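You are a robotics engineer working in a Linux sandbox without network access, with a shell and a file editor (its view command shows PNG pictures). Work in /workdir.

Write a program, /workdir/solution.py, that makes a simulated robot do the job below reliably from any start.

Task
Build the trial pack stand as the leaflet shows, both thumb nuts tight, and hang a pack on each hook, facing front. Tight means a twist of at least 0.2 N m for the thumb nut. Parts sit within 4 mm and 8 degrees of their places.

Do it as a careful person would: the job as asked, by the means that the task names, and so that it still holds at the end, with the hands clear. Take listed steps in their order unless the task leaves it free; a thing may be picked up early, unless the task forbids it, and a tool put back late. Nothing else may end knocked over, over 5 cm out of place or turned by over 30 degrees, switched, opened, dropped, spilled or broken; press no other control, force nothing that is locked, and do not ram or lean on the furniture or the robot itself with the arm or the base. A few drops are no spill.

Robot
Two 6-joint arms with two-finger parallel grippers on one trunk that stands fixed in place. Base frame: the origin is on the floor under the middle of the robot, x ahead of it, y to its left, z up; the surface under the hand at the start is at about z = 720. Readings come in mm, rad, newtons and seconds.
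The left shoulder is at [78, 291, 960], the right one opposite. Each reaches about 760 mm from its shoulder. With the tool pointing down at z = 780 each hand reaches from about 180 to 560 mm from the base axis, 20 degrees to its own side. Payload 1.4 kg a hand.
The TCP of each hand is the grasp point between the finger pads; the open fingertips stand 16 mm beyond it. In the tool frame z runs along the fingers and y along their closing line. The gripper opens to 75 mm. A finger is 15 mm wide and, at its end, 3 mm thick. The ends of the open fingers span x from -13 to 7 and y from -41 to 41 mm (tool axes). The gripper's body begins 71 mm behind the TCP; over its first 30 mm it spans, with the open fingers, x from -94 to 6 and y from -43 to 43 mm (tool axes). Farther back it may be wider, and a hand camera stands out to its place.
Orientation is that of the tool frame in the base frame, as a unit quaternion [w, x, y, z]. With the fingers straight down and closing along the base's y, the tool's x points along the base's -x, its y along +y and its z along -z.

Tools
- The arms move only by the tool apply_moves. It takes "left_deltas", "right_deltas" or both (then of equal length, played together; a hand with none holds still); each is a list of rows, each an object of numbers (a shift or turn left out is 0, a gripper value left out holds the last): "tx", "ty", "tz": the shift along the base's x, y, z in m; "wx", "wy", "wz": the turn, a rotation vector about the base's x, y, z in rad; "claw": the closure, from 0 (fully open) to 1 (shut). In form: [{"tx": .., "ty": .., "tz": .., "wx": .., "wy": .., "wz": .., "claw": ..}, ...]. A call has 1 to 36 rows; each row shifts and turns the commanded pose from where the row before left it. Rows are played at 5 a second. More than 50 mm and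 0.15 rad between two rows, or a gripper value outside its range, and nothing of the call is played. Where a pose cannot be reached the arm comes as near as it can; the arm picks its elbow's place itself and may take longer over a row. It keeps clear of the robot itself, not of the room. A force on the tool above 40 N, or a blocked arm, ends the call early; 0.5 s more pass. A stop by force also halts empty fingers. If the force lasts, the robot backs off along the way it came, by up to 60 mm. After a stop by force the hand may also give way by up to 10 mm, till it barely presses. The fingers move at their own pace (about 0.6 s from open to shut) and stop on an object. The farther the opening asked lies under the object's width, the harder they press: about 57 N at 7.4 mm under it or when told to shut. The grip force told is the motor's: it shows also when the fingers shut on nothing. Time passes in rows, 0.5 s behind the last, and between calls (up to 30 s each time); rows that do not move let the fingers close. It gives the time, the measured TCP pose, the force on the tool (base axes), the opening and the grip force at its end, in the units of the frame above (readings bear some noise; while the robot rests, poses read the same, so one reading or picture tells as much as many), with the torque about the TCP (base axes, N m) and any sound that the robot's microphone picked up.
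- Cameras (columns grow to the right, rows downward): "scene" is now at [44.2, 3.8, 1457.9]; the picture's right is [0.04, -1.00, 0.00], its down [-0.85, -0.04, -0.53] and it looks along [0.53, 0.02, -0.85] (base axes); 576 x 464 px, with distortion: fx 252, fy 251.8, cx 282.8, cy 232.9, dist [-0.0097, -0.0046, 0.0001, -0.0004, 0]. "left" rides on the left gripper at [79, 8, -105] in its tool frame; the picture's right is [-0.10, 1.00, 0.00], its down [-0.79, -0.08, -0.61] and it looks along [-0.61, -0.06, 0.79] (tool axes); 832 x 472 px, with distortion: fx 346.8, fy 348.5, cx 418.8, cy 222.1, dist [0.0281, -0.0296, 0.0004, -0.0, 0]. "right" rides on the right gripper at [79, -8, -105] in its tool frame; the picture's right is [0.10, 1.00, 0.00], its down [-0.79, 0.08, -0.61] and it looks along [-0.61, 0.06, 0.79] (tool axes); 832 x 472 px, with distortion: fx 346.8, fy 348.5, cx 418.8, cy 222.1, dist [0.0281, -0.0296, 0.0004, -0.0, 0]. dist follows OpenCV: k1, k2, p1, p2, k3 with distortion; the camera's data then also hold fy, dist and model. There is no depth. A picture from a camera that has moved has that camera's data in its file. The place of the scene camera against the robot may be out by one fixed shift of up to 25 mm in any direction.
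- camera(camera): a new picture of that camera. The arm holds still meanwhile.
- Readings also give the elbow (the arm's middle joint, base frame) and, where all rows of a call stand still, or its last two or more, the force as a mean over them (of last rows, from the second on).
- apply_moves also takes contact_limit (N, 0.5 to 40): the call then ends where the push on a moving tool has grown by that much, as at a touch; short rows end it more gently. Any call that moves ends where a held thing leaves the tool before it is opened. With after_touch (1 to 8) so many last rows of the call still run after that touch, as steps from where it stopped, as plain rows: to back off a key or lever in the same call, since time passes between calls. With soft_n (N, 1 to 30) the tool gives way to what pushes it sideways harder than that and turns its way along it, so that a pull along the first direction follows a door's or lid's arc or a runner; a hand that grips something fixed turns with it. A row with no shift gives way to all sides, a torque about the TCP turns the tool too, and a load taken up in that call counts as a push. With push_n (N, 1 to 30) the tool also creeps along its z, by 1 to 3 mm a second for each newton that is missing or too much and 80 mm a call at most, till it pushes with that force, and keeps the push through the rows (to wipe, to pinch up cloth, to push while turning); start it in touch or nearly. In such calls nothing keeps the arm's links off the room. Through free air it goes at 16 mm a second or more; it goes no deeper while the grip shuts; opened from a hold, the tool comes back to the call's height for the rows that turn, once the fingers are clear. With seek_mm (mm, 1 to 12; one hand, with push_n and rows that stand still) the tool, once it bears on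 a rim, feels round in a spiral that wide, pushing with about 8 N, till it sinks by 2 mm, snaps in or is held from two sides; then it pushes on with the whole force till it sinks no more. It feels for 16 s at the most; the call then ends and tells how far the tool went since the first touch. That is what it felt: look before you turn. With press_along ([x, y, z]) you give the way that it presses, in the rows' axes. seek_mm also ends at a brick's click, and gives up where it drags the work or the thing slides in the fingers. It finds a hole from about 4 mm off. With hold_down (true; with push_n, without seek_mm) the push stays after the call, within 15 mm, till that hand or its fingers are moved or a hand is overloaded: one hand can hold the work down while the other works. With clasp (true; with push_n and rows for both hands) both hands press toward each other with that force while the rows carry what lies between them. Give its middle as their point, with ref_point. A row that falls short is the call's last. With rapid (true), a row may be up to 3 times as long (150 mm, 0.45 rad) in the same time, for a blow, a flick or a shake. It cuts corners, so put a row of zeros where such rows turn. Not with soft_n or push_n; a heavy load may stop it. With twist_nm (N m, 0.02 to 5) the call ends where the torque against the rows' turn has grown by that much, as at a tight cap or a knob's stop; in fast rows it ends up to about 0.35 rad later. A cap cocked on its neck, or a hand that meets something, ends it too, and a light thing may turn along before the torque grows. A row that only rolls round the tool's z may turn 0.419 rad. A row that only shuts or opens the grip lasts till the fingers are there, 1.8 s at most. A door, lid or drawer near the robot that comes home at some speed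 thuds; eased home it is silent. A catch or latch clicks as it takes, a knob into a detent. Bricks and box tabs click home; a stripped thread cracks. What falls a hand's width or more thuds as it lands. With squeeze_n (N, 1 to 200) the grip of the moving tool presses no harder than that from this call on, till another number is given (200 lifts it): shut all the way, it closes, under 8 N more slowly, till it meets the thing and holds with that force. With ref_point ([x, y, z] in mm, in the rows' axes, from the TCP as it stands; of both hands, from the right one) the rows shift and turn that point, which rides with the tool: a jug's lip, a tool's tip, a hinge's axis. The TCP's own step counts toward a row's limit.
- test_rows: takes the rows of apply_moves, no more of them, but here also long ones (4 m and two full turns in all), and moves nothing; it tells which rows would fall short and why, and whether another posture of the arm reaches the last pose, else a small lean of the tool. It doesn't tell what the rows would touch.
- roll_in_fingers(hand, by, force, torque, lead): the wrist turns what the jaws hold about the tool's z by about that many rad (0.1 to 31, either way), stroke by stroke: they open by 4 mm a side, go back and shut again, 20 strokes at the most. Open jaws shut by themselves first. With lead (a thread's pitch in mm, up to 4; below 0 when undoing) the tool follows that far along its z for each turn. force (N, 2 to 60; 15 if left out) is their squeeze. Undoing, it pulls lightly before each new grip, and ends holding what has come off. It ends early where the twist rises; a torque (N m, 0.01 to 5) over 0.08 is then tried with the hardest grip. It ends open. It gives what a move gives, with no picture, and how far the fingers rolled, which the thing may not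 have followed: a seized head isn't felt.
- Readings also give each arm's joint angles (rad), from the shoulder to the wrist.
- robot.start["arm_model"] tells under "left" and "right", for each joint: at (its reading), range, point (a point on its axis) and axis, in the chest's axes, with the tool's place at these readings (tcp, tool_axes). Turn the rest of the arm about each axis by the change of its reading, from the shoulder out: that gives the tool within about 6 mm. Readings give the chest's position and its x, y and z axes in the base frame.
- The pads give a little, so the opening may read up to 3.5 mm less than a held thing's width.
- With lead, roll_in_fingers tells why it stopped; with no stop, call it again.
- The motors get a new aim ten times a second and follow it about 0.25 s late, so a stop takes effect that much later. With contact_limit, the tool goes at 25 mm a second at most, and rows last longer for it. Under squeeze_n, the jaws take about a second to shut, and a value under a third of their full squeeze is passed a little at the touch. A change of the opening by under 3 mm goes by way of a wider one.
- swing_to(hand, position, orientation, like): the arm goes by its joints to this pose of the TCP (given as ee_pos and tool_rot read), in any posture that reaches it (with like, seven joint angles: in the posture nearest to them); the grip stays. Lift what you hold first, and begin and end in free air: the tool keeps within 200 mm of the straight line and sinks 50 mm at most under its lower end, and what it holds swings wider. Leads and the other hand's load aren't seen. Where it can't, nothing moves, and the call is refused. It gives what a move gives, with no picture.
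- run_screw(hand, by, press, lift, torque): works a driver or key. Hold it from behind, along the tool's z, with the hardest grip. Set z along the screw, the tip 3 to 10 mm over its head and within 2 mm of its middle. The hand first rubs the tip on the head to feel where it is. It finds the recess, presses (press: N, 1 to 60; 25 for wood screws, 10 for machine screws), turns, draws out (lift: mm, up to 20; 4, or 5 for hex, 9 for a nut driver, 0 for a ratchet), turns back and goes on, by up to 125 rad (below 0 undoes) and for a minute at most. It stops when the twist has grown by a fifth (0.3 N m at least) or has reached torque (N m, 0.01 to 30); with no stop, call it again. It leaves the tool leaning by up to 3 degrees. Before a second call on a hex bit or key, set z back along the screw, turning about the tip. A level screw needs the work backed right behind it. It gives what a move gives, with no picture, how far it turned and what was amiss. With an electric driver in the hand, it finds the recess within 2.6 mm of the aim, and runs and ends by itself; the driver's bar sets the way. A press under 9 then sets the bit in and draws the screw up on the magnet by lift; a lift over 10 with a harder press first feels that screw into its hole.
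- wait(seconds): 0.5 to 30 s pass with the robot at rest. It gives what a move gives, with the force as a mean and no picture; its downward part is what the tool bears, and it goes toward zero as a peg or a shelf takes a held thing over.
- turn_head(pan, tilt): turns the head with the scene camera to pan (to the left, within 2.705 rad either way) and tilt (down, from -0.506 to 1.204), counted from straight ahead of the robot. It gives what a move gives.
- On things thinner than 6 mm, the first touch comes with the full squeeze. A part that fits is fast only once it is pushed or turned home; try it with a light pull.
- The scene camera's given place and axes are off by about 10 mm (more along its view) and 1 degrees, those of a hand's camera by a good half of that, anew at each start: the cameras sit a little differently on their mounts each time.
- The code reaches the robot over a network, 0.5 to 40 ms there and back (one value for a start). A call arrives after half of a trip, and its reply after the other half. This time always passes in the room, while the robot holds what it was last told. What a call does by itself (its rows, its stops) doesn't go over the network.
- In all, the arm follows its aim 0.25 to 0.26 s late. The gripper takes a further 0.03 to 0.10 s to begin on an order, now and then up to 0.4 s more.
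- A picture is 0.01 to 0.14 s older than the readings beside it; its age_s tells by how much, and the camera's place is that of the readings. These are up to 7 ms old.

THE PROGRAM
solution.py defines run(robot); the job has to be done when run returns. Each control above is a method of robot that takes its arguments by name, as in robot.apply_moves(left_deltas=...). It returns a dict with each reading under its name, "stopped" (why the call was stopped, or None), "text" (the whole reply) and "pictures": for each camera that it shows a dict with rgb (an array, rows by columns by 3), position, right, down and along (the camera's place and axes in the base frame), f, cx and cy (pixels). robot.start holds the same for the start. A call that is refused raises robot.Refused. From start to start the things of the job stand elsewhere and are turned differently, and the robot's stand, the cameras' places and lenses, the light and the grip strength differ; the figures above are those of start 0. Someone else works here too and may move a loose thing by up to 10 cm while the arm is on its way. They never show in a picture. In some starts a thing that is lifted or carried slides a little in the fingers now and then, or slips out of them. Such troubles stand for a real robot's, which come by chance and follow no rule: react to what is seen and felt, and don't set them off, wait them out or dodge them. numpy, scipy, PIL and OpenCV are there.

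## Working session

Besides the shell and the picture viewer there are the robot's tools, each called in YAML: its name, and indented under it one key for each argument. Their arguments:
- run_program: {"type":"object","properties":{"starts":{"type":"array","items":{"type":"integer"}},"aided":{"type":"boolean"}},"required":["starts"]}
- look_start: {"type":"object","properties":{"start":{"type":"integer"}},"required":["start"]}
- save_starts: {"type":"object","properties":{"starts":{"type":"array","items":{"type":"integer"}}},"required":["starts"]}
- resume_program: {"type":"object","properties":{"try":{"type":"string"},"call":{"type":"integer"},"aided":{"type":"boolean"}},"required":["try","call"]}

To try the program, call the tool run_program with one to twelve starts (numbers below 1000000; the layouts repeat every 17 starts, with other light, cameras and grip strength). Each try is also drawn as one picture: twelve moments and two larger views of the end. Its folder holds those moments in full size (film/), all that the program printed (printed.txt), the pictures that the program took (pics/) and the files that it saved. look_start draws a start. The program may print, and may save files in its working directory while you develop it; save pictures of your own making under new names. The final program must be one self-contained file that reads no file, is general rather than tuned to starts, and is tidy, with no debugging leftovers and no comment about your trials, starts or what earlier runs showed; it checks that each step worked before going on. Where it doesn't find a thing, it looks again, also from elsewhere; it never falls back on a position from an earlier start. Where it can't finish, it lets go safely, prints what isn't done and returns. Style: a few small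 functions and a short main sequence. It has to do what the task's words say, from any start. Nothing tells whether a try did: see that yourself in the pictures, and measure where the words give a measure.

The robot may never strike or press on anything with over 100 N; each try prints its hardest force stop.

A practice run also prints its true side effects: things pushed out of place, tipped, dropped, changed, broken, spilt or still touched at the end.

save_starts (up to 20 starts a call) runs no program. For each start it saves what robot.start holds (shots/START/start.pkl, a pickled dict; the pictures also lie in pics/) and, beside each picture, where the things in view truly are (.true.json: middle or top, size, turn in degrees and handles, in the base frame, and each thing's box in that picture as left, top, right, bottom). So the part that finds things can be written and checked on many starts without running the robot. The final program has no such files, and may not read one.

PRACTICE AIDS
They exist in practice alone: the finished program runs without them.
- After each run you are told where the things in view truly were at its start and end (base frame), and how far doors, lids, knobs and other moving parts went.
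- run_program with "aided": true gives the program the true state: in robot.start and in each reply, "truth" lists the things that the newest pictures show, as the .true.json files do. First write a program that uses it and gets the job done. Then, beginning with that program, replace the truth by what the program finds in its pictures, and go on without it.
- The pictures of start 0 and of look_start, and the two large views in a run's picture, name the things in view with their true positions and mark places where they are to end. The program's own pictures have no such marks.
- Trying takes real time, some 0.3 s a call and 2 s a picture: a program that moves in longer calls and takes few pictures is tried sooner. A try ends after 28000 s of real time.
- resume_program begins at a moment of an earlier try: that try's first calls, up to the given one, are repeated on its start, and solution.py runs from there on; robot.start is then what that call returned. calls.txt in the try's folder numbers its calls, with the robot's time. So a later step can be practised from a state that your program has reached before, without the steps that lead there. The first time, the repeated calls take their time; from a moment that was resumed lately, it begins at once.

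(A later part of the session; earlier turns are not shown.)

```bash
cd /workdir/dev; cat src/l_job.py tail.py; cat src/b_shapes.py
```

```text
# ---------------------------------------------------------------- the job

class Job(Fitter):
    """The steps of the leaflet, each checked and, if need be, tried again."""

    def __init__(self, robot):
        super().__init__(robot)
        self.grips, self.watched, self.tight = {}, None, set()
        self.base_places = []

    def set_base(self):
        """Brings the base to where both arms can work on it, after clearing its way."""
        self.find('base')
        for tolerance in (2, 2, 3, 4, 6, 9):
            now = awkwardness(flat(self.pose('base')))
            strokes = self.base_way() if now > tolerance else None
            if strokes is None or now < awkwardness(strokes[-1][1][-1]) + tolerance:
                return
            self.clear_way([on_table(place) for _, way in strokes for place in way[1::2]])
            all(self.drag_base(*stroke) for stroke in strokes)
        raise Setback('the base has not got to its place')

    def loose_parts(self):
        return [name for name in SEATS if name in self.parts and self.frames[name].parent in ('table', *SIDE)]

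    def clear_way(self, places):
        """Puts aside what lies where the base is going to pass."""
        self.base_places = places
        room = vacancy([(BASE.shape, place) for place in places])
        for name in self.loose_parts():
            if on_map(room, apply(self.pose(name), KINDS[name].shape.dots)).min() < 16 or name in map(self.held, SIDE):
                self.put_aside(name)
        self.base_places = []

    def clear_stand(self):
        """Puts aside what the stand would hem in as it grows."""
        trays = [(KINDS[name].shape, self.pose(name)) for name in TRAYS] + [(DECK, EYE)]
        for name in self.loose_parts():
            if self.hardship(name, trays + stand_before(name, self.pose('base'))) > self.hardship(name, trays) + 1.5:
                self.attempt(self.put_aside, name)

    def done(self, name):
        if name not in self.parts or self.frames[name].parent != SEATS[name][0]:
            return False
        x, y, z, *angles = np.abs(untwist(self.offset(name)))
        if name in NUTS:
            return name in self.tight
        if name in PACKS:
            return y < 18 and max(x, z) < 8 and norm(angles) < 20 * DEG
        return self.offset(name)[2, 3] < 3 and z < 8 and max(x, y) < (8 if name == 'bar' else 3.5) and norm(angles) < 8 * DEG

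    def fit(self, name):
        self.find('base')
        if name not in map(self.held, SIDE):
            self.find(name)
        if not self.done(name):
            getattr(self, 'fit_' + name.split()[-1])(name)
        if not self.done(name) and not (self.examine(name) and self.done(name)):
            raise Setback(f'the {name} does not sit as it should')

    def recover(self):
        """Gets the hands clear after a setback; a held part is drawn out of its seat but kept."""
        self.watched = None
        for hand in sorted(SIDE, key=lambda hand: bool(self.held(hand))):
            with suppress(Setback):
                name = self.held(hand)
                if name:
                    self.check_load(hand)
                    if norm(self.offset(name)[:3, 3]) < norm(ENTRIES[name][:3, 3]):
                        self.glide(hand, self.tool_for(hand, self.seat(name) @ ENTRIES[name]), leg=12, rounds=1)
            if not self.held(hand):
                if self.clearance(self.bodies(hand), self.pose(hand), self.obstacles(hand)) < 15:
                    self.jaws(hand, min(75, self.openings[hand] + 14), squeeze_n=200)
                    self.withdraw(hand, 40)
                self.give_way(hand)

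    def attempt(self, step, *arguments):
        """Does a step that the job may get on without."""
        try:
            step(*arguments)
        except (Setback, self.robot.Refused):
            self.recover()

    def persist(self, step, *arguments):
        """Does a step, with some new tries after setbacks."""
        for self.setbacks in range(7):
            try:
                return step(*arguments)
            except (Setback, self.robot.Refused) as setback:
                print(f'Setback: {setback}.')
                self.sure -= {'base', *arguments}
                self.recover()
                if isinstance(setback, Hemmed) and self.setbacks:
                    self.attempt(self.make_room, setback.name)
        raise Setback('too many setbacks')

    def inspect(self):
        """Looks at the stand from the front; a pack that does not hang there any more is to be hung anew."""
        stand = self.pose('bar') @ shift(0, -30, -30)
        self.park('right')
        seen = self.peer('left', stand[:3, 3], lambda rays: -5 * rays @ stand[:3, :3] @ (0, 0.85, -0.5), backs=(120, 170))
        for name in PACKS:
            if name not in (seen or ()) and not self.examine(name):
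                self.lose(name)

    def finish(self):
        """Empties the hands, gets them clear and tells how things stand."""
        for hand in SIDE:
            with suppress(Setback):
                if self.held(hand):
                    self.persist(self.unload, hand)
            with suppress(Setback):
                self.park(hand)
        left_over = [name for name in SEATS if not self.done(name)]
        print(f'Not done: {", ".join(left_over)}.' if left_over else 'The stand is built and the packs hang on it.')


def run(robot):
    job = Job(robot)
    with suppress(Setback):
        for step in (job.survey, job.take_stock, job.set_base, job.clear_stand):
            job.persist(step)
        for name in SEATS:
            job.persist(job.fit, name)
        job.persist(job.inspect)
        for name in PACKS:
            job.persist(job.fit, name)
    job.finish()


# ======== development tail
import pickle as _pk, time as _tm, os as _os, sys as _sys, traceback as _tb
exec(open('/workdir/dev/dbg.py').read())
np.set_printoptions(precision=1,suppress=True,linewidth=220)
_LOG=open('log.txt','w',buffering=1);_T0=_tm.time()
def log(*a): print(*a,file=_LOG)
class Proxy:
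    def __init__(s,r): s.r=r;s.n=0;s.start=r.start;s.Refused=r.Refused;s.truth={};s.last=r.start
    def __getattr__(s,k):
        f=getattr(s.r,k)
        def g(**kw):
            o=f(**kw);s.n+=1
            if k=='test_rows':
                if 'would meet' in o['text']: log('   TEST',o['text'][:200])
                return o
            if k=='camera':
                if 'truth' in o: s.truth=o['truth']
                s.pic=o['pictures'][kw['camera']];return o
            s.last=o;h='left' if 'left_deltas' in kw or kw.get('hand')=='left' else 'right'
            rows=kw.get(h+'_deltas',[]);d=[sum(r.get(a,0) for r in rows)*(1000 if a[0]=='t' else 57.3) for a in('tx','ty','tz','wx','wy','wz')]
            log(f"    #{s.n} {k[:5]} {h[0]} n{len(rows)} {np.array(d)}",{a:b for a,b in kw.items() if 'deltas' not in a and a!='hand'} or '',o.get(h+'_ee_pos'),'F',o.get(h+'_ft_force'),'w',o.get(h+'_width'),'Tz',o.get(h+'_wrist_torque',[0,0,0])[2],o.get(h+'_grasp_force'),o.get('stopped') or '',*[f'{a}={b}' for a,b in o.items() if 'sound' in a or 'heard' in a])
            return o
        return g
def _wrap(cls,name,show=None):
    f=getattr(cls,name)
    def g(self,*a,**k):
        log(f'{_tm.time()-_T0:.0f}s #{self.robot.n} {name}',*[x if isinstance(x,str) else f'grip(p{x.pitch} w{x.width} b{x.centre[2,3]:.0f})' if isinstance(x,Grip) else x[:3,3] if getattr(x,'shape',0)==(4,4) else '' for x in a])
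        try: r=f(self,*a,**k)
        except Setback as e:
            if not getattr(e,'told',0): log('  !!',name,e);e.told=1
            raise
        if show: log('   ->',show(r))
        return r
    setattr(cls,name,g)
for _c,_ns in ((Arms,'travel'),(Eyes,'examine locate survey take_stock'),(Planner,'plan base_way'),(Fitter,'present watch engage release start_nut'),(Job,'fit recover set_base clear_stand inspect'),(Hands,'grasp check_load set_down fetch put_aside make_room drag_base let_go')):
    for _n in _ns.split(): _wrap(_c,_n)
_gl=Fitter.glance
def _glance(self,hand,*a,**k): _gl(self,hand,*a,**k);_mate(self,'GLANCE')
Fitter.glance=_glance
def _mate(self,tag):
    m=getattr(self,'_m',None)
    if m: log('  ',tag,self.apart(m),untwist(self.offset(m.name))[3:]/DEG,'sd %.2f'%self.doubt(m)[1],*([terr(self,m.name,m.target)] if tag!=' step' and self.robot.truth else []))
_st=Fitter.steer;_wa=Fitter.watch;_pe=Eyes.peer
def _steer(self,hand,mate,*a,**k): self._m=mate;_st(self,hand,mate,*a,**k);_mate(self,' step')
def _watch(self,hand,mate,*a,**k): self._m=mate;_wa(self,hand,mate,*a,**k)
def _peer(self,hand,point,*a,**k):
    r=_pe(self,hand,point,*a,**k)
    if r is not None:
        d=point-self.pose(hand+' camera')[:3,3];log('   ray az %.0f el %.0f d %.0f'%(np.arctan2(d[1],d[0])/DEG,np.arcsin(d[2]/norm(d))/DEG,norm(d)))
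        if self.held(OTHER[hand]): _mate(self,'WATCH')
    return r
Fitter.steer=_steer;Fitter.watch=_watch;Eyes.peer=_peer
_wrap(Fitter,'sink',lambda r:round(r,1));_wrap(Eyes,'spot',str);_wrap(Arms,'glide',lambda r:round(r,2))
_oa=World.observe_all;_SUP={};_ft=World.fitted
def _fitted(self,view,name,*a):
    r=_ft(self,view,name,*a)
    if r[0]: _SUP[name]=r[0].support
    return r
World.fitted=_fitted
def _raw(job,n,view,names):
    pic=dict(job.robot.pic);pic['rgb']=cv2.imencode('.jpg',pic['rgb'],[1,96])[1]
    _pk.dump(dict(pic=pic,camera=view.camera,names=names,cov=job.cov,slots=job.slots,parts=job.parts,openings=job.openings,truth=job.robot.truth,frames={k:(type(f).__name__,f.__dict__) for k,f in job.frames.items()}),open(f'raw_{n:04d}.pkl','wb'))
def _observe_all(self,view,names):
    n=self.robot.n;_raw(self,n,view,names);_SUP.clear();sc=_oa(self,view,names)
    log(f'   #{n} {view.camera}',' '.join(f"{k.split()[0][:3]}{k.split()[-1][0]}:{'-' if v is None else int(v*100)}" for k,v in sc.items()),*([f"sup{_SUP['base'][0]*100:.0f}"] if 'base' in _SUP else []))
    cv2.imwrite(f'ov_{n:04d}.jpg',overlay(self,view,list(sc),scores=sc)[...,::-1],[1,88])
    return sc
World.observe_all=_observe_all
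def checkpoint(job,tag):
    d=dict(job.__dict__);p=d.pop('robot');d['reply']={k:v for k,v in d['reply'].items() if k!='pictures'};d['view']=d['_m']=d['watched']=d['scene']=None
    fr={k:(type(f).__name__,f.__dict__) for k,f in d.pop('frames').items()};gr={h:g.__dict__ for h,g in d.pop('grips').items()}
    _pk.dump((p.n,d,fr,gr),open(f'ck_{p.n:04d}.pkl','wb'));log(f'==== checkpoint {tag} call {p.n}')
def restore(job,f):
    n,d,fr,gr=_pk.load(open(f,'rb'));job.__dict__.update(d);job.robot.n=n;job.frames={}
    for k,(t,dd) in fr.items(): o=object.__new__(globals()[t]);o.__dict__.update(dd);job.frames[k]=o
    for h,dd in gr.items(): o=object.__new__(Grip);o.__dict__.update(dd);job.grips[h]=o
    job.read(job.robot.start);job.setbacks=0
    for k in('tight','seen','missed','faced'): job.__dict__.setdefault(k,set())
    job.base_places=[];job.__dict__.setdefault('fallen',set(HOOKS))
    if 'inland' not in d: job.inland=depth_in(job.table)-40
_fi=Job.fit;_rc=Job.recover
def _fit(self,name): checkpoint(self,name);_fi(self,name);cmp(self,name);rel(self,name)
def _recover(self): checkpoint(self,'setback');_rc(self)
Job.fit=_fit;Job.recover=_recover
def rel(job,name): log('REL',name,untwist(job.offset(name))*[1,1,1,57.3,57.3,57.3],'sd',np.sqrt(np.diag(job.relative(name,SEATS[name][0])[1]))*[1,1,1,57.3,57.3,57.3])
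def state(job):
    for n in job.parts: T=job.pose(n);log(f'  {n:12s} on {job.frames[n].parent:10s}',apply(T,KINDS[n].shape.middle),round(yaw_of(T),1),'tilt',round(np.degrees(np.arccos(min(1,T[2,2]))),1),n in job.sure)
_run=run
def whole(job,*steps):
    with suppress(Setback):
        for step in steps: checkpoint(job,step);job.persist(getattr(job,step))
        for name in SEATS:
            if not job.done(name): job.persist(job.fit,name)
        job.persist(job.inspect)
        for name in PACKS:
            if not job.done(name): job.persist(job.fit,name)
    job.finish()
def run(robot):
    job=Job(Proxy(robot))
    try: exec(open('/workdir/dev/script.py').read(),{**globals(),'job':job,'robot':job.robot})
    except Exception as e: log(_tb.format_exc());print('FAILED',repr(e));checkpoint(job,'failed')
    state(job);print('calls',job.robot.n,'time',round(_tm.time()-_T0))
def cmp(job,*names):
    TN={'stand base':['base'],'parts holder':['holder'],'crossbar':['bar'],'thumb nut':NUTS,'stand post':POSTS,'display hook':HOOKS,'vitamin d pack':PACKS[:1],'probiotic pack':PACKS[1:2],'melatonin pack':PACKS[2:]}
    for n in names:
        T=job.pose(n);m=apply(T,KINDS[n].shape.middle)
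        c=[t for t in job.robot.truth if n in TN.get(t['name'],[])]
        if c:
            t=min(c,key=lambda t:norm(m-t['centre']));log('   TRUE',n,t['centre'],t.get('yaw'),t.get('tilt'),'err',m-t['centre'],round(yaw_of(T),1))

_TN={'stand base':['base'],'parts holder':['holder'],'crossbar':['bar'],'thumb nut':NUTS,'stand post':POSTS,'display hook':HOOKS,'vitamin d pack':PACKS[:1],'probiotic pack':PACKS[1:2],'melatonin pack':PACKS[2:]}
def terr(job,a,b):
    e=[]
    for n in (a,b):
        m=apply(job.pose(n),KINDS[n].shape.middle);c=[t for t in job.robot.truth if n in _TN.get(t['name'],[])]
        if not c: return ''
        e.append(min((m-t['centre'] for t in c),key=norm))
    return 'ERR '+str((e[0]-e[1])@job.pose('base')[:3,:3])
# ---------------------------------------------------------------- models

def box(x0, x1, y0, y1):
    return np.array([[x0, y0], [x1, y0], [x1, y1], [x0, y1]], float)


def square(half, x=0, y=0):
    return box(x - half, x + half, y - half, y + half)


def disc(radius, x=0, y=0, corners=20):
    angles = np.arange(corners) * 2 * np.pi / corners
    return np.c_[x + radius * np.cos(angles), y + radius * np.sin(angles)]


def level(outline, z, frame=EYE):
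    return apply(frame, np.c_[outline, np.full(len(outline), z)])


class Shape:
    """Convex solids, the edges that a camera sees on them and spots of known colour."""

    def __init__(self, spacing, contrast=8):
        self.spacing, self.contrast = spacing, contrast
        self.solids, self.hulls, self.rims, self.lines, self.marks = [], [], [], [], []

    def edge(self, start, end, face, other_face, seen=True, smooth=False):
        length = norm(end - start)
        count = max(1, int(length / self.spacing + 0.6))
        self.rims += list(np.linspace(start, end, 2 + int(length / max(7, self.spacing))))
        for t in (np.arange(count) + 0.5) / count if seen else ():
            self.lines.append(np.r_[start + t * (end - start), (end - start) / length, face, other_face, smooth, length / count])

    def outline(self, outline, z, frame=EYE):
        points = level(outline, z + 0.01, frame)
        for start, end in zip(points, np.roll(points, -1, 0)):
            self.edge(start, end, frame[:3, 2], frame[:3, 2])

    def prism(self, outline, z0, z1, frame=EYE, top=None, seen='bottom top sides'):
        low, high = level(outline, z0, frame), level(outline if top is None else top, z1, frame)
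        self.solids.append(np.unique(ConvexHull(np.r_[low, high]).equations.round(5), axis=0))
        self.hulls.append(np.linspace(low, high, 5).reshape(-1, 3))
        faces, up = unit(np.cross(np.roll(low, -1, 0) - low, high - low)), frame[:3, 2]
        for i in range(len(low)):
            self.edge(low[i - 1], low[i], faces[i - 1], -up, 'bottom' in seen)
            self.edge(high[i - 1], high[i], faces[i - 1], up, 'top' in seen)
            self.edge(low[i], high[i], faces[i - 1], faces[i], 'sides' in seen, faces[i - 1] @ faces[i] > 0.8)

    def paint(self, colour, xs, ys, z, frame=EYE):
        for point in level(list(product(xs, ys)), z + 0.01, frame):
            self.marks.append(np.r_[point, frame[:3, 2], COLOURS.index(colour)])

    def finish(self):
        lines, marks = np.reshape(self.lines, (-1, 14)), np.reshape(self.marks, (-1, 7))
        self.points, self.along, self.faces = lines[:, :3], lines[:, 3:6], lines[:, 6:12].reshape(-1, 2, 3)
        self.smooth, self.lengths = lines[:, 12] > 0, lines[:, 13]
        self.spots, self.spot_faces, self.colours = marks[:, :3], marks[:, 3:6], marks[:, 6].astype(int)
        self.planes = np.vstack(self.solids)
        self.firsts = np.cumsum([0] + [len(solid) for solid in self.solids[:-1]])
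        rims = np.array(self.rims)
        self.dots = rims[np.unique((rims / 2.5).round(), axis=0, return_index=True)[1]]
        self.corners = rims[ConvexHull(rims).vertices]
        self.low, self.high = rims.min(0), rims.max(0)
        self.middle = (self.low + self.high) / 2
        self.radius = norm(rims - self.middle, axis=1).max()
        return self

    def distance(self, points, limit, radii=0):
        """How near the nearest point or ball comes, up to a limit."""
        near = np.maximum(self.low - points, points - self.high).max(1) < limit + radii
        if not near.any():
            return limit
        heights = self.planes[:, :3] @ points[near].T + self.planes[:, 3:] - np.broadcast_to(radii, len(near))[near]
        return min(limit, np.maximum.reduceat(heights, self.firsts).min())

    def hides(self, eye, points, grown=-0.2):
        height = self.planes[:, :3] @ eye + self.planes[:, 3] - grown
        rate = (points - eye) @ self.planes[:, :3].T + 1e-9
        enter = np.maximum.reduceat(np.where(rate < 0, -height / rate, 0), self.firsts, 1)
        leave = np.minimum.reduceat(np.where(rate > 0, -height / rate, 1), self.firsts, 1)
        return (np.maximum(enter, 0) < np.minimum(leave, 1)).any(1)

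    def facing(self, eye, most=1000):
        """The edge points and the spots that an eye at this place sees."""
        cosines = (unit(eye - self.points)[:, None] * self.faces).sum(2)
        edges = np.flatnonzero(np.where(self.smooth, cosines.prod(1) < 0, cosines.max(1) > 0.03))
        edges = edges[::1 + len(edges) // most]
        spots = np.flatnonzero((unit(eye - self.spots) * self.spot_faces).sum(1) > 0.15)
        return edges[~self.hides(eye, self.points[edges])], spots[~self.hides(eye, self.spots[spots])]


def gap(shape, pose, other, other_pose, limit=30.0):
    """The clearance between two shapes, up to a limit."""
    offset = inv(other_pose) @ pose
    if norm(apply(offset, shape.middle) - other.middle) > shape.radius + other.radius + limit:
        return limit
    limit = other.distance(apply(offset, shape.dots), limit)
    return shape.distance(apply(inv(offset), other.dots), limit) if limit > 0 else limit


COLOURS = ['red', 'orange', 'green', 'blue', 'dark', 'pale', 'thin']
FEET, PLATE, SOCKET_X, SOCKET_Y, SOCKET_TOP = 3.0, 8.0, 122.0, 30.0, 38.0
SHOULDER, STUD_TOP, BAR_HEIGHT, NUT_HEIGHT = 130.0, 158.0, 20.0, 16.0
HOOK_PITCH, ROD_Z, ROD_TIP, HOLE_TOP = 73.0, -14.0, np.array([0, -62.3, -8.5]), 88.0


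def base_shape():
    shape = Shape(6)
    shape.prism(square(3), 0, FEET, seen='')
    shape.prism(box(-140, 140, -60, 60), FEET, PLATE)
    shape.outline(box(-100, 100, -55.1, -28.8), PLATE + 0.3)
    shape.paint('red', np.linspace(-90, 90, 10), [-48, -36], PLATE)
    shape.paint('dark', np.linspace(-125, 125, 9), [-10, 48], PLATE)
    shape.spacing = 4
    for x in (-SOCKET_X, SOCKET_X):
        shape.prism(square(10.6, x, SOCKET_Y), PLATE, SOCKET_TOP)
        shape.outline(square(7.4, x, SOCKET_Y), SOCKET_TOP)
    return shape.finish()


def holder_shape():
    shape = Shape(6)
    shape.prism(box(-75, 75, -85, 85), 0, 10)
    shape.prism(box(-72, 72, -8, -2), 10, 45)
    for x in (-40, 40):
        shape.prism(square(14, x, 60), 10, 28)
    shape.paint('orange', [-66, -26, 26, 66], [-76, -45, 30, 76], 10)
    shape.paint('pale', [-88, 88], [-60, 0, 60], 0)
    shape.paint('pale', [-50, 0, 50], [-98, 110], 0)
    return shape.finish()


def post_shape():
    shape = Shape(5)
    shape.prism(square(7), 0, SHOULDER, seen='sides')
    shape.prism(disc(3, corners=12), SHOULDER, STUD_TOP, seen='top sides')
    shape.spacing = 1.5
    shape.prism(square(7), 0, SHOULDER, seen='bottom top')
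    return shape.finish()


def bar_shape():
    shape = Shape(4)
    shape.prism(box(-113.5, 113.5, -3, 3), 0, BAR_HEIGHT, seen='bottom top')
    shape.spacing = 1.8
    for x in (-SOCKET_X, SOCKET_X):
        shape.prism(disc(9, x), 0, BAR_HEIGHT)
        shape.outline(disc(3.5, x, corners=10), BAR_HEIGHT)
    for hook, side in product((-HOOK_PITCH, 0, HOOK_PITCH), (-14.5, 14.5)):
        stop = np.array([[-3, 0.1], [3, 0.1], [1.5, 3], [-1.5, 3]]) + [hook + side, BAR_HEIGHT]
        shape.prism(stop, -3, 3, rx(90), seen='sides')
    for frame, z in ((rx(90), 3), (rz(180) @ rx(90), 3)):
        shape.paint('dark', np.linspace(-105, 105, 8), [10], z, frame)
    shape.paint('dark', [-128, -100, -73, -37, 0, 37, 73, 100, 128], [0], BAR_HEIGHT)
    shape.paint('pale', [-100, -50, 0, 50, 100], [-24, 24], 0)
    shape.paint('pale', [-148, 148], [0], 0)
    return shape.finish()


def nut_shape():
    shape = Shape(2)
    shape.prism(disc(13.5, corners=32), 0, NUT_HEIGHT)
    shape.paint('red', [-6, 6], [-6, 6], NUT_HEIGHT)
    for yaw in range(0, 360, 45):
        shape.paint('red', [0], [8], 13.5, rz(yaw) @ rx(90))
        shape.paint('pale', [23], [0], 0, rz(yaw))
    return shape.finish()


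def hook_shape():
    """The origin lies on the top of the bar that the hook hangs on."""
    shape = Shape(2, contrast=5)
    for yaw, length in ((0, 18.7), (180, 22)):
        leg = np.array([[3.3, 2.6 - length], [6.3, -length], [6.3, 1.5], [3.3, 1.5]])
        shape.prism(leg, -10, 10, rz(yaw + 90) @ rx(90), seen='')
        for start, end, face in ((leg[3] - [0, 1.5], leg[0], [0, -1, 0]), (leg[0], leg[1], [0, -0.65, -0.76]), (leg[1], leg[2] + [0, 1.5], [0, 1, 0])):
            for x in (-10, 10):
                shape.edge(*apply(rz(yaw), [(x, *start), (x, *end), face, (x / 10, 0, 0)]))
        shape.edge(*apply(rz(yaw), [(-10, *leg[1]), (10, *leg[1]), (0, 1, 0), (0, -0.65, -0.76)]))
    shape.prism(box(-10, 10, -6.3, 6.3), 0, 3, seen='top')
    shape.prism(disc(2.2, 0, ROD_Z, 12), 6.3, 52.5, rx(90), seen='sides')
    shape.prism(disc(2.2, corners=12), 0, 11.3, shift(0, -52.5, ROD_Z) @ rx(60.7), seen='top sides')
    for roll in range(0, 360, 90):
        shape.paint('thin', [0], [-16, -25, -34, -43, -52], 2.2, shift(0, 0, ROD_Z) @ ry(roll))
    return shape.finish()


def pack_shape(colour):
    shape = Shape(3.5)
    shape.prism(box(-24, 24, -10, 10), 0, 66)
    shape.prism(np.array([[-24, 66], [24, 66], [24, 91], [21, 94], [-21, 94], [-24, 91]]), -1, 1, rx(90))
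    for side in (EYE, rz(180)):
        shape.outline(box(-21.2, 21.2, 15.8, 57), 10, side @ rx(90))
        shape.paint(colour, [-12, 12], [62], 10, side @ rx(90))
        shape.outline(np.array([[-12, 74.4], [12, 74.4], [0, HOLE_TOP]]), 1, side @ rx(90))
        shape.paint(colour, [-17, 17], [72, 86], 1, side @ rx(90))
        shape.paint(colour, [0], [12, 33, 54], 24, side @ rz(90) @ rx(90))
        shape.paint(colour, [-14, 14], [6], 66, side)
        shape.paint('pale', [-14, 14], [32], 10, side @ rx(90))
    return shape.finish()


@lru_cache(None)
def gripper_shape(opening, with_arm=True):
    """Fingers, palm and, with_arm, the motors and the camera; in the tool's frame."""
    shape = Shape(22)
    for side in (-1, 1):
        slices = [(z, box(back, 7, *sorted([side * opening / 2, side * (opening / 2 + thick)])))
                  for z, back, thick in ((-57, -92, 26), (-33, -49, 16), (-12, -29, 7.5), (16, -5, 3))]
        for (z0, wide), (z1, narrow) in zip(slices, slices[1:]):
            shape.prism(wide, z0, z1, top=narrow, seen='')
    shape.prism(box(-94, 8, -opening / 2 - 26, opening / 2 + 26), -68, -57, seen='')
    shape.prism(box(-94, 8, -45, 45), -101, -57, seen='')
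    if with_arm:
        shape.prism(disc(40, -44, corners=8), -200, -101, seen='')
        shape.prism(box(-10, 98, -20, 20), -124, -86, seen='')
    return shape.finish()


@lru_cache(None)
def fingers_shape(opening):
    """The outlines of the fingers as the hand's camera sees them."""
    shape = Shape(2.5)
    shape.prism(square(1), -500, -499, seen='')
    front = np.array([1.0, 0, 0])
    outer = [[6, 2.57, 14], [6, 5.08, 0], [6, 7.7, -14], [6, 10.28, -20], [6, 16.55, -35], [6, 21.2, -46]]
    inner = [[-5.76, 0.09, 14], [-12.07, -0.03, 6], [-18.83, 0, -2], [-31.18, 0.9, -15], [-44.36, 1.8, -30]]
    for side, line in product((-1, 1), (outer, inner)):
        line = (np.array(line) + [0, opening / 2, 0]) * [1, side, 1]
        for start, end in zip(line, line[1:]):
            shape.edge(start, end, front, front)
    return shape.finish()


def elbow_room_shape():
    """The room that a hand needs around a part."""
    shape = Shape(30)
    shape.prism(disc(120, corners=8), 0, 5, seen='')
    return shape.finish()


def deck_shape():
    """The plate and the columns that the arms stand on, with the distance that the robot keeps from them."""
    shape = Shape(12)
    shape.prism(box(0, 166, -520, 520), 795, 866, seen='')
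    for side in SIDE.values():
        shape.prism(disc(70, 60, 300 * side, 12), 866, 1000, seen='')
    return shape.finish()
```

```bash
cd /workdir/dev; cat src/a_geo.py src/c_vision.py src/d_belief.py; cat lib.py ed.py mk.sh lg; ls . ../runs | head -120
```

```text
"""Builds the trial pack stand and hangs the three packs on it.

Every part has a wire model. The models are matched to the edges in the pictures, and one Kalman
filter keeps the places of the parts together with the errors of the arms and the cameras.
Lengths are in mm; poses are 4 x 4 matrices. A part's x runs to the right as seen from its front,
its y to its rear and its z up.
"""
from collections import namedtuple
from contextlib import suppress
from copy import deepcopy
from functools import lru_cache
from itertools import cycle, islice, product, takewhile

import cv2
import numpy as np
from numpy.linalg import inv, norm, solve
from scipy.spatial import ConvexHull

DEG = np.pi / 180
TABLE = 720.0
SIDE = {'left': 1, 'right': -1}
EYE = np.eye(4)
DOWN = np.diag([-1.0, 1, -1, 1])
CHANCE = np.random.default_rng(0)


class Setback(Exception):
    """A step did not work out; it may be tried again."""


class Blocked(Setback):
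    """There is no way for an arm; it has not moved."""


class Hemmed(Setback):
    """A part cannot be taken where it lies."""

    def __init__(self, name):
        super().__init__(f'there is no way to take the {name} to its place')
        self.name = name


# ---------------------------------------------------------------- poses

def shift(x=0.0, y=0.0, z=0.0):
    return np.array([[1, 0, 0, x], [0, 1, 0, y], [0, 0, 1, z], [0, 0, 0, 1.0]])


def turn(axis, degrees):
    i, j = (axis + 1) % 3, (axis + 2) % 3
    pose = np.eye(4)
    pose[i, i] = pose[j, j] = np.cos(degrees * DEG)
    pose[j, i] = np.sin(degrees * DEG)
    pose[i, j] = -pose[j, i]
    return pose


def rx(degrees):
    return turn(0, degrees)


def ry(degrees):
    return turn(1, degrees)


def rz(degrees):
    return turn(2, degrees)


def apply(pose, points):
    return np.asarray(points, float) @ pose[:3, :3].T + pose[:3, 3]


def twist(step):
    """The pose for a shift and a rotation vector."""
    pose = shift(*step[:3])
    pose[:3, :3] = cv2.Rodrigues(np.array(step[3:], float))[0]
    return pose


def untwist(pose):
    return np.r_[pose[:3, 3], cv2.Rodrigues(pose[:3, :3].copy())[0].ravel()]


def between(start, end):
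    """The shift and the turn from one pose to another, in the base's axes."""
    return np.r_[end[:3, 3] - start[:3, 3], untwist(end @ inv(start))[3:]]


def stepped(pose, step):
    return shift(*(pose[:3, 3] + step[:3])) @ twist(np.r_[0, 0, 0, step[3:]]) @ shift(*-pose[:3, 3]) @ pose


def flat(pose):
    """The place (x, y, yaw) of a pose."""
    return np.array([pose[0, 3], pose[1, 3], np.arctan2(pose[1, 0], pose[0, 0]) / DEG])


def on_table(place):
    return shift(place[0], place[1], TABLE) @ rz(place[2])


def adjoint(pose):
    rot, out = pose[:3, :3], np.zeros((6, 6))
    out[:3, :3] = out[3:, 3:] = rot
    out[:3, 3:] = np.cross(pose[:3, 3], rot.T).T
    return out


def spread(x, y, z, about_x, about_y, about_z):
    """A covariance from deviations in mm and degrees."""
    return np.diag([x, y, z, about_x * DEG, about_y * DEG, about_z * DEG]) ** 2


def unit(vectors):
    return vectors / (norm(vectors, axis=-1, keepdims=True) + 1e-12)


# ---------------------------------------------------------------- pictures

class View:
    """A picture with its lens. Points are given in the camera's frame."""

    def __init__(self, picture, camera):
        self.camera = camera
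        self.focal = np.array([picture['f'], picture.get('fy', picture['f'])])
        self.centre = np.array([picture['cx'], picture['cy']])
        self.lens = np.array(picture.get('dist', np.zeros(5)), float)
        left, _, right = np.linalg.svd(np.c_[picture['right'], picture['down'], picture['along']])
        self.told = shift(*picture['position'])
        self.told[:3, :3] = left @ right
        image = cv2.GaussianBlur(picture['rgb'].astype(np.float32), (0, 0), 0.7)
        self.size = np.array(image.shape[1::-1])
        pixels = image[::4, ::4].reshape(-1, 3)
        greys = pixels[pixels.min(1) > 0.7 * pixels.max(1)]
        bright = greys[np.argsort(greys.sum(1))[int(0.8 * len(greys)):int(0.97 * len(greys))]]
        self.image = image * (200 / np.median(bright, 0))

    def project(self, points):
        flat = points[..., :2] / np.maximum(points[..., 2:], 1)
        x, y = flat[..., 0], flat[..., 1]
        square_radius = np.minimum(x * x + y * y, 2.2)
        k1, k2, p1, p2 = self.lens[:4]
        scale = 1 + square_radius * (k1 + k2 * square_radius) + 2 * p1 * y + 2 * p2 * x
        bent = np.stack([x * scale + p2 * square_radius, y * scale + p1 * square_radius], -1)
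        return bent * self.focal + self.centre

    def inside(self, points):
        pixels = self.project(points)
        return (points[..., 2] > 20) & (pixels > 4).all(-1) & (pixels < self.size - 5).all(-1)

    def across(self, points, along):
        """The pixels of edge points and the directions across their edges."""
        pixels = self.project(points)
        return pixels, unit(self.project(points + 0.1 * along) - pixels)[..., ::-1] * [-1, 1]

    def lookup(self, layer, pixels):
        pixels = np.clip(pixels.round(), 0, self.size - 1).astype(int)
        return layer[pixels[..., 1], pixels[..., 0]]

    @lru_cache(2)
    def colours(self):
        """For each pixel and each of COLOURS whether it has that colour."""
        hue, strength, value = cv2.split(cv2.cvtColor(self.image, cv2.COLOR_RGB2HSV))
        vivid = (strength > 0.28) & (value > 30)
        hats = [cv2.morphologyEx(value, kind, np.ones((11, 11))) for kind in (cv2.MORPH_TOPHAT, cv2.MORPH_BLACKHAT)]
        thin = cv2.dilate(np.maximum(*hats), np.ones((7, 7))) > 28
        return np.dstack([vivid & ((hue < 15) | (hue > 335)), vivid & (hue >= 15) & (hue < 50),
                          vivid & (hue > 85) & (hue < 175), vivid & (strength > 0.36) & (hue > 195) & (hue < 255),
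                          (strength < 0.3) & (value < 110), (strength < 0.22) & (value > 75), thin])

    @lru_cache(4)
    def edges(self, blur):
        """Edge strength with twice the edge's direction as a complex number, smeared over some pixels."""
        dx, dy = (cv2.Sobel(self.image, cv2.CV_32F, *order) / 4 for order in ((1, 0), (0, 1)))
        tensor = ((dx + 1j * dy) ** 2).mean(2)
        tensor /= np.abs(tensor) + 14 ** 2
        parts = [cv2.GaussianBlur(part, (0, 0), blur) for part in (tensor.real, tensor.imag)]
        return (parts[0] + 1j * parts[1]) * max(1, 0.8 * blur)

    def nearest_edges(self, pixels, normals, reach, contrast):
        """For each pixel the offset along its normal to the likeliest edge, and that edge's strength."""
        offsets = np.arange(-int(reach) - 2, int(reach) + 3)
        grid = (pixels[:, None, None] + offsets[:, None, None] * normals[:, None, None]
                + np.array([-2, -1, 0, 1, 2])[:, None] * (normals[:, ::-1] * [1, -1])[:, None, None])
        samples = cv2.remap(self.image, grid.reshape(len(pixels), -1, 2).astype(np.float32), None,
                            cv2.INTER_LINEAR, borderMode=cv2.BORDER_REPLICATE)
        profile = samples.reshape(grid.shape[:3] + (3,)).mean(2)
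        slope = norm(profile[:, 2:] - profile[:, :-2], axis=2) / np.sqrt(3)
        middle, light = slope[:, 1:-1], np.minimum(1, (profile[:, 2:-2].mean(2) + 15) / 150)
        strength = (middle > slope[:, :-2]) * (middle >= slope[:, 2:]) * middle ** 2 / (middle ** 2 + light * contrast ** 2)
        best = (strength * np.exp(-(offsets[2:-2] / reach) ** 2)).argmax(1)
        rows = np.arange(len(best))
        before, peak, after = slope[rows, best], slope[rows, best + 1], slope[rows, best + 2]
        fine = np.clip(0.5 * (before - after) / np.minimum(before - 2 * peak + after, -1e-6), -0.5, 0.5)
        return offsets[2:-2][best] + fine, strength[rows, best]

    def visible(self, shape, pose, screens):
        """The edge points and spots of a shape that are in the picture and not behind any screen."""
        chosen = []
        for indices, points in zip(shape.facing(inv(pose)[:3, 3]), (shape.points, shape.spots)):
            points = apply(pose, points[indices])
            keep = self.inside(points)
            for other, back, grown in screens:
                keep[keep] = ~other.hides(back[:3, 3], apply(back, points[keep]), grown)
            chosen.append(indices[keep])
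        return chosen


class Fit:
    """The pose of a shape in a camera's frame, drawn onto the picture's edges from a first guess."""

    def __init__(self, view, shape, expected, cov, chosen, pose, reaches):
        self.view, self.shape, self.chosen, self.pose = view, shape, chosen, pose
        prior = inv(cov)
        for reach in reaches:
            self.improve(prior, untwist(inv(expected) @ self.pose), reach)
        offset = untwist(inv(expected) @ self.pose)
        self.surprise = offset @ prior @ offset
        self.merit = (self.score + self.key_score) / 2 - 0.004 * self.surprise

    def rates(self):
        """Pixels, normals and how far each edge point moves along its normal with the pose."""
        local = self.shape.points[self.chosen]
        points = apply(self.pose, local)
        pixels, normals = self.view.across(points, self.shape.along[self.chosen] @ self.pose[:3, :3].T)
        pull = normals * self.view.focal / points[:, 2:]
        pull = np.c_[pull, -(pull * points[:, :2]).sum(1) / points[:, 2]] @ self.pose[:3, :3]
        return pixels, normals, np.c_[pull, np.cross(local, pull)]

    def improve(self, prior, offset, reach):
        pixels, normals, rates = self.rates()
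        wanted, strength = self.view.nearest_edges(pixels, normals, reach, self.shape.contrast)
        alone = uncrowded(pixels, normals) if reach < 5 else np.ones(len(pixels))
        step = np.zeros(6)
        for width in np.maximum(0.6, 0.5 * reach * 0.75 ** np.arange(6)):
            miss = rates @ step - wanted
            weights = alone * np.maximum(0, strength - 0.15) / (1 + (miss / width) ** 2) ** 2 / max(1.3, 2 * width) ** 2
            self.information, self.slope = rates.T @ (rates * weights[:, None]), rates.T @ (weights * miss)
            change = -solve(self.information + prior, self.slope + prior @ (offset + step))
            step += change
        self.slope += self.information @ change
        self.pose = self.pose @ twist(step)
        matches = strength * np.exp(-0.4 * (rates @ step - wanted) ** 2)
        leverage = (rates * solve(rates.T @ rates + prior, rates.T).T).sum(1)
        self.score, self.key_score = np.average(matches, weights=alone), np.average(matches, weights=alone * leverage)
        pulls = alone[:, None] * unit(rates[:, :3]) ** 2
        self.support = (matches @ pulls + 1) / (pulls.sum(0) + 2)


def uncrowded(pixels, normals):
    """Low weights for edges so close to a parallel one that the picture blurs them into one."""
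    apart = pixels[None] - pixels[:, None]
    across = np.abs((apart * normals[:, None]).sum(2))
    crowded = (across > 0.8) & (across < 3.5) & ((apart ** 2).sum(2) < 50) & (np.abs(normals @ normals.T) > 0.97)
    return np.where(crowded.any(1), 0.2, 1.0)


def best_fit(view, shape, expected, cov, screens):
    """The best of several fits begun within the uncertainty, or None if too little is in view."""
    chosen = view.visible(shape, expected, screens)[0]
    if len(chosen) < 14:
        return None
    fit = Fit(view, shape, expected, cov, chosen[::1 + len(chosen) // 120], expected, [2])
    rates = fit.rates()[2]
    doubt = np.sqrt(np.percentile(((rates @ cov) * rates).sum(1), 95))
    reaches = [reach for reach in (24, 13, 7, 4, 2.5) if reach < 2.5 * doubt + 4.1]
    for start in [np.zeros(6), *CHANCE.multivariate_normal(np.zeros(6), 1.5 * cov, int(min(60, 3 * doubt)))]:
        other = Fit(view, shape, expected, cov, fit.chosen, expected @ twist(start), reaches[CHANCE.integers(2) * (doubt > 4):])
        fit = max(fit, other, key=lambda candidate: candidate.merit)
        if fit.merit > 0.8 and len(chosen) > 60 and shape.radius > 100:
            break
    chosen = view.visible(shape, fit.pose, screens)[0]
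    return Fit(view, shape, expected, cov, chosen, fit.pose, [3, 2, 2]) if len(chosen) >= 14 else None


def search_tile(view, back, shape, places, rest, screens):
    """Scores a shape resting at these places at every yaw; gives the best pose for each place."""
    centre = places.mean(0)
    blur = float(np.clip(round(3.5 * view.focal[0] / norm(apply(back, centre))), 1.5, 6))
    offsets = ((places - centre) @ back[:3, :3].T)[:, None]
    yaws = np.arange(0, 360, 5 if shape.radius > 70 else 360 if shape.radius < 25 and abs(rest[2, 2]) > 0.9 else 10)
    scores = np.ones((len(yaws), len(places)))
    for yaw, score in zip(yaws, scores):
        pose = back @ shift(*centre) @ rz(yaw) @ rest
        edges, spots = shape.facing(inv(pose)[:3, 3], 90)
        if len(spots):
            pixels = view.project(apply(pose, shape.spots[spots]) + offsets)
            votes = view.lookup(view.colours(), pixels)[:, np.arange(len(spots)), shape.colours[spots]]
            score *= share(votes, view.lookup(screens, pixels))
            score *= score > 0.5
        if score.any():
            points = apply(pose, shape.points[edges])
            normals = view.across(points, shape.along[edges] @ pose[:3, :3].T)[1] @ [1, -1j]
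            pixels = view.project(points + offsets[score > 0])
            votes = np.clip((view.lookup(view.edges(blur), pixels) * normals ** 2).real, -0.2, 0.7) / 0.7
            score[score > 0] *= share(votes, view.lookup(screens, pixels))
    return [(column.max(), shift(*place) @ rz(yaws[column.argmax()]) @ rest)
            for place, column in zip(places, scores.T) if column.max() > 0.2]


def share(votes, unseen):
    """The mean vote of each row; what cannot be seen counts as a weak vote."""
    return np.where(unseen, 0.35, votes).mean(1)


# ---------------------------------------------------------------- what is known

class Frame:
    """A pose against a parent frame, with six entries in the filter."""
    gain = np.eye(6)

    def __init__(self, parent, local):
        self.parent, self.local = parent, local

    def correct(self, change):
        self.local = self.local @ twist(change)


class Belief:
    """A Kalman filter over a tree of frames."""

    def __init__(self):
        self.frames, self.slots, self.cov = {}, {}, np.zeros((0, 0))

    def add(self, name, frame, cov):
        if name not in self.slots:
            self.slots[name] = slice(len(self.cov), len(self.cov) + len(cov))
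            self.cov = np.pad(self.cov, (0, len(cov)))
        slot, self.frames[name] = self.slots[name], frame
        self.cov[slot], self.cov[:, slot] = 0, 0
        self.cov[slot, slot] = cov

    def pose(self, name):
        return EYE if name is None else self.pose(self.frames[name].parent) @ self.frames[name].local

    def put(self, name, parent, pose, cov, about=None):
        """Forgets a frame and sets it anew at a pose in the room; cov holds in the frame about."""
        self.add(name, Frame(parent, inv(self.pose(parent)) @ pose), np.zeros((6, 6)))
        self.loosen(name, cov, about)

    def loosen(self, name, cov, about=None):
        pose, slot = self.pose(name), self.slots[name]
        carry = adjoint(inv(pose) @ (shift(*pose[:3, 3]) if about is None else about))
        self.cov[slot, slot] += carry @ cov @ carry.T

    def swap(self, name, twin):
        """Turns a part's frame into another that fits the part just as well."""
        slot, carry = self.slots[name], adjoint(inv(twin))
        self.frames[name].local = self.frames[name].local @ twin
        self.cov[slot] = carry @ self.cov[slot]
        self.cov[:, slot] = self.cov[:, slot] @ carry.T

    def fade(self, name, kept, cov):
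        """Lets a frame that is a passing error drift back toward none."""
        frame, slot = self.frames[name], self.slots[name]
        frame.local = twist(kept * untwist(frame.local))
        self.cov[slot] *= kept
        self.cov[:, slot] *= kept
        self.cov[slot, slot] += (1 - kept ** 2) * cov

    def rates(self, name, seen_from):
        """How a frame moves against another one, in its own axes, with each entry of the filter."""
        rates, back = np.zeros((6, len(self.cov))), inv(self.pose(name))
        for link, sign in ((name, 1), (seen_from, -1)):
            while link is not None:
                rates[:, self.slots[link]] += sign * adjoint(back @ self.pose(link)) @ self.frames[link].gain
                link = self.frames[link].parent
        return rates

    def relative(self, name, seen_from):
        rates = self.rates(name, seen_from)
        return inv(self.pose(seen_from)) @ self.pose(name), rates @ self.cov @ rates.T

    def absorb(self, name, camera, fit, noise):
        """Takes in a fit whose pose bears some noise beyond that of its edges."""
        damping = inv(np.eye(6) + fit.information @ noise)
        information, slope = damping @ fit.information, damping @ fit.slope
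        total = np.zeros(len(self.cov))
        for _ in range(3):
            rates = self.rates(name, camera)
            miss = untwist(inv(self.pose(camera) @ fit.pose) @ self.pose(name)) - rates @ total
            gain = self.cov @ rates.T @ inv(np.eye(6) + information @ rates @ self.cov @ rates.T)
            change = -gain @ (slope + information @ miss) - total
            total += change
            for link, frame in self.frames.items():
                frame.correct(change[self.slots[link]])
        self.cov = self.cov - gain @ information @ rates @ self.cov
        self.cov = (self.cov + self.cov.T) / 2


# ---------------------------------------------------------------- the arms' geometry

LINKS, ELBOW_BEND, WRIST_TO_TCP = np.array([264, 252.2, 74]), 0.2402, np.array([44, 0, 166.3])
LOWEST = np.array([-2.5, -1.53, 0.44, -1.535, -1.53, -2.059])
HIGHEST = np.array([2.5, 2.05, 3.05, 1.535, 1.53, 2.059])
# Balls that fill an arm: the link (3 is the tool), the middle in its frame and the radius.
BALLS = np.array([(0, 0, 0, 130, 45), (0, 0, 0, 264, 55), (1, -55, 0, 30, 75), (1, -30, 0, 100, 40), (1, -20, 0, 170, 38),
                  (1, 0, 0, 250, 51), (2, 0, 0, 20, 42), (2, -66, 0, 69, 35), (3, -45, 0, -155, 33), (3, -44, 0, -90, 35),
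                  (3, -83, 50, -65, 15), (3, -83, -50, -65, 15), (3, -15, 50, -22, 13), (3, -15, -50, -22, 13),
                  (3, 0, 45, 10, 10), (3, 0, -45, 10, 10), (3, 85, 0, -115, 15), (3, 30, 0, -100, 22)])


def link_slopes(angles):
    return np.cumsum(angles[1:4]) - [0, ELBOW_BEND, 0]


def forward(hand, angles):
    """The tool's pose for the angles: base, shoulder, elbow, wrist pitch, wrist yaw and roll."""
    slopes = link_slopes(angles)
    wrist = shift(20 + LINKS @ np.sin(slopes), 0, LINKS @ np.cos(slopes))
    return (shift(60, 300 * SIDE[hand], 960) @ rz(angles[0] / DEG) @ wrist @ ry(slopes[2] / DEG)
            @ rx(angles[4] / DEG) @ rz(angles[5] / DEG) @ shift(*WRIST_TO_TCP))


def inverse(hand, poses):
    """The angles for one pose or a stack of them; beyond the reach the elbow comes out straight."""
    rot = poses[..., :3, :3]
    wrist = poses[..., :3, 3] - rot @ WRIST_TO_TCP - [60, 300 * SIDE[hand], 960]
    azimuth = np.arctan2(wrist[..., 1], wrist[..., 0])
    cos, sin = np.cos(azimuth)[..., None], np.sin(azimuth)[..., None]
    outward, sideways = cos * rot[..., 0, :] + sin * rot[..., 1, :], cos * rot[..., 1, :] - sin * rot[..., 0, :]
    pitch = np.arctan2(outward[..., 2], rot[..., 2, 2]) % (2 * np.pi)
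    radius = np.hypot(wrist[..., 0], wrist[..., 1]) - 20 - LINKS[2] * np.sin(pitch)
    height = wrist[..., 2] - LINKS[2] * np.cos(pitch)
    elbow = np.arccos(np.clip((radius ** 2 + height ** 2 - LINKS[:2] @ LINKS[:2]) / (2 * LINKS[:2].prod()), -1, 1))
    shoulder = np.arctan2(radius, height) - np.arctan2(LINKS[1] * np.sin(elbow), LINKS[0] + LINKS[1] * np.cos(elbow))
    return np.stack([azimuth, shoulder, elbow + ELBOW_BEND, pitch - shoulder - elbow - ELBOW_BEND,
                     -np.arcsin(np.clip(sideways[..., 2], -1, 1)), np.arctan2(sideways[..., 0], sideways[..., 1])], -1)


def limbs(hand, angles):
    """The middles of the BALLS of an arm."""
    joint, frames = shift(60, 300 * SIDE[hand], 960) @ rz(angles[0] / DEG) @ shift(20), []
    for slope, length in zip(link_slopes(angles), LINKS):
        frames.append(joint @ ry(slope / DEG))
        joint = joint @ shift(length * np.sin(slope), 0, length * np.cos(slope))
    frames = np.array([*frames, forward(hand, angles)])[BALLS[:, 0]]
    return (frames[:, :3, :3] @ BALLS[:, 1:4, None])[..., 0] + frames[:, :3, 3]


def leeway(angles):
    """How far, in rad, the nearest joint is from its limit."""
    return np.minimum(angles - LOWEST, HIGHEST - angles).min(-1)


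def jacobian(hand, angles):
    """How the tool moves, in its own axes, with each joint."""
    back = inv(forward(hand, angles))
    return np.transpose([(back @ forward(hand, angles + 1e-5 * axis))[(0, 1, 2, 2, 0, 1), (3, 3, 3, 1, 2, 0)]
                         for axis in np.eye(6)]) / 1e-5


class Joints(Frame):
    """An arm's tool frame. Its errors are six offsets, the sag of four joints under the arm's weight and the
    error of the tool's position in the home posture."""
    PRIOR = np.diag([*np.array([0.8, 1, 1.5, 2, 2, 3, 0.15, 0.25, 0.5, 0.5]) * DEG, 3, 3, 3]) ** 2
    HOME = np.array([0, 13, 91, 75, 0, 0]) * DEG

    def __init__(self, hand, angles):
        self.hand, self.parent, self.angles = hand, None, angles
        self.errors = np.r_[np.zeros(7), np.array([0.1, 0.5, 0.3]) * DEG, 0, 0, 0]
        self.drift = np.eye(13)[10:] - forward(hand, self.HOME)[:3, :3] @ jacobian(hand, self.HOME)[:3] @ self.levers(self.HOME)
        self.correct(0)

    @staticmethod
    def levers(angles):
        """How each of the errors turns each joint."""
        slopes = link_slopes(angles)
        hand = 0.59 * np.sin(slopes[2]) * np.cos(angles[4])
        loads = np.array([[6.7, 4, 0.73], [0, 4, 0.73], [0, 0, 0.73]]) @ np.sin(slopes) + hand - [6, 3, 0]
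        sag = np.diag([0, *loads, 0.59 * np.cos(slopes[2]) * np.sin(angles[4]), 0])
        return np.c_[np.eye(6), sag[:, 1:5], np.zeros((6, 3))]

    def true_pose(self, angles):
        return shift(*self.drift @ self.errors) @ forward(self.hand, angles + self.levers(angles) @ self.errors)

    def correct(self, change):
        self.errors = self.errors + change
        self.local, levers = self.true_pose(self.angles), self.levers(self.angles)
        self.gain = jacobian(self.hand, self.angles + levers @ self.errors) @ levers
        self.gain[:3] += self.local[:3, :3].T @ self.drift

    def reading_for(self, poses):
        """The angles that are read when the tool truly is at these poses."""
        true = inverse(self.hand, shift(*-self.drift @ self.errors) @ poses)
        return true - (self.errors[:6] if true.ndim > 1 else self.levers(true) @ self.errors)


import glob as _g,os as _o
_d=_o.path.dirname(_o.path.abspath(__file__))
for _f in sorted(_g.glob(_d+'/src/*.py')): exec(compile(open(_f).read(),_f,'exec'))
exec(open(_d+'/dbg.py').read())
def offline(f):
    import pickle
    n,d,fr,gr=pickle.load(open(f,'rb'));job=object.__new__(Job);job.__dict__.update(d);job.frames={};job.grips={};job.setbacks=0
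    for k,(t,dd) in fr.items(): o=object.__new__(globals()[t]);o.__dict__.update(dd);job.frames[k]=o
    for h,dd in gr.items(): o=object.__new__(Grip);o.__dict__.update(dd);job.grips[h]=o
    job.base_places=[];job.__dict__.setdefault('fallen',set(HOOKS))
    if 'inland' not in d: job.inland=depth_in(job.table)-40
    return job
def raw(run,n):
    d=pickle.load(open(glob.glob(f'/workdir/runs/{run}*')[0]+f'/raw_{n:04d}.pkl','rb'));job=object.__new__(Job);job.frames={}
    for k,(t,dd) in d.pop('frames').items(): o=object.__new__(globals()[t]);o.__dict__.update(dd);job.frames[k]=o
    job.fallen=set(HOOKS);job.__dict__.update(d);d['pic']['rgb']=cv2.imdecode(d['pic']['rgb'],1);job.view=View(d['pic'],d['camera']);return job
def scat(panels,f='/tmp/a.png',S=420):
    ims=[]
    for x,y,c,t in panels:
        im=np.full((S,S,3),255,np.uint8);x,y,c=map(np.asarray,(x,y,c));n=lambda v:(v-v.min())/(np.ptp(v)+1e-9)
        col=cv2.applyColorMap((n(c)*255).astype(np.uint8)[:,None],cv2.COLORMAP_JET)[:,0]
        for k in range(6):
            u=int(40+k/5*(S-60));cv2.line(im,(u,20),(u,S-40),(220,)*3);cv2.line(im,(40,S-u),(S-20,S-u),(220,)*3)
            cv2.putText(im,f'{x.min()+k/5*np.ptp(x):.0f}',(u-12,S-22),0,.4,0);cv2.putText(im,f'{y.min()+k/5*np.ptp(y):.0f}',(2,S-u+4),0,.4,0)
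        for a,b,k in zip(n(x),n(y),col): cv2.circle(im,(int(40+a*(S-60)),int(S-40-b*(S-60))),2,k.tolist(),-1)
        cv2.putText(im,f'{t} c:{c.min():.0f}..{c.max():.0f}',(40,14),0,.45,0);ims.append(im)
    cv2.imwrite(f,np.hstack(ims))
def sub(f,a,b):
    f='/workdir/dev/'+(f if '/' in f or f=='tail.py' else 'src/'+f)
    s=open(f).read();assert s.count(a)==1,(f,a,s.count(a));open(f,'w').write(s.replace(a,b))
def cut(f,a,b,new):
    f='/workdir/dev/src/'+f;s=open(f).read();assert s.count(a)==1,(f,a,s.count(a));i=s.index(a);j=s.index(b,i) if b else len(s);open(f,'w').write(s[:i]+new+s[j:])
#!/bin/sh
cd /workdir/dev; cat src/*.py tail.py > /workdir/solution.py; python -m py_compile /workdir/solution.py
#!/bin/sh
# lg RUN [from-regex]: compact log
grep -v '^    #[0-9]* apply\| on table \| on holder \|^  File\|~~\|^    [a-z]' /workdir/runs/$1*/log.txt | sed -n "/${2:-.}/,\$p" | sed 's/  */ /g; s/^[0-9]*s //; s/ camera//' | grep -v ' glide \|^ -> [0-9.]*$' | cut -c1-${3:-150}
.:
bak
crop.py
dbg.py
ed.py
g1.pkl
g1.py
g2.py
g3.pkl
g3.py
g4.py
g5.py
g6.py
g7.py
geo.py
head0.py
k0.py
lay.py
lg
lib.py
mk.sh
mont.py
near.py
ovs.py
script.py
script_whole.py
shapes0.py
src
t1.py
t10.py
t11.py
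t12.py
t13.py
t14.py
t15.py
t16.py
t2.py
t3.py
t4.py
t5.py
t6.py
t7.py
t8.py
t9.py
tail.py
v0.py
x1.py

../runs:
002_start1
003_start1
004_start1
004_start8
005_start13
006_start1
007_start1
008_start0
008_start1
008_start2
008_start3
008_start4
008_start5
008_start6
008_start7
008_start8
009_start10
009_start11
009_start12
009_start13
009_start14
009_start15
009_start16
009_start9
010_start2
011_start2
012_start2
013_start2
014_start2
015_start2
016_start2
017_start2
018_start2
019_start2
020_start2
021_start2
022_start2
023_start2
024_start2
025_start2
026_start2
027_start2
028_start2
029_start2
030_start2
031_start2
032_start2
033_start2
034_start2
035_start2
036_start2
037_start2
038_start2
039_start2
040_start2
041_start2
042_start0
042_start1
042_start3
042_start5
043_start0
043_start1
043_start12
043_start13
043_start3
043_start4
043_start6
043_start8
044_start2
045_start0
045_start1
```

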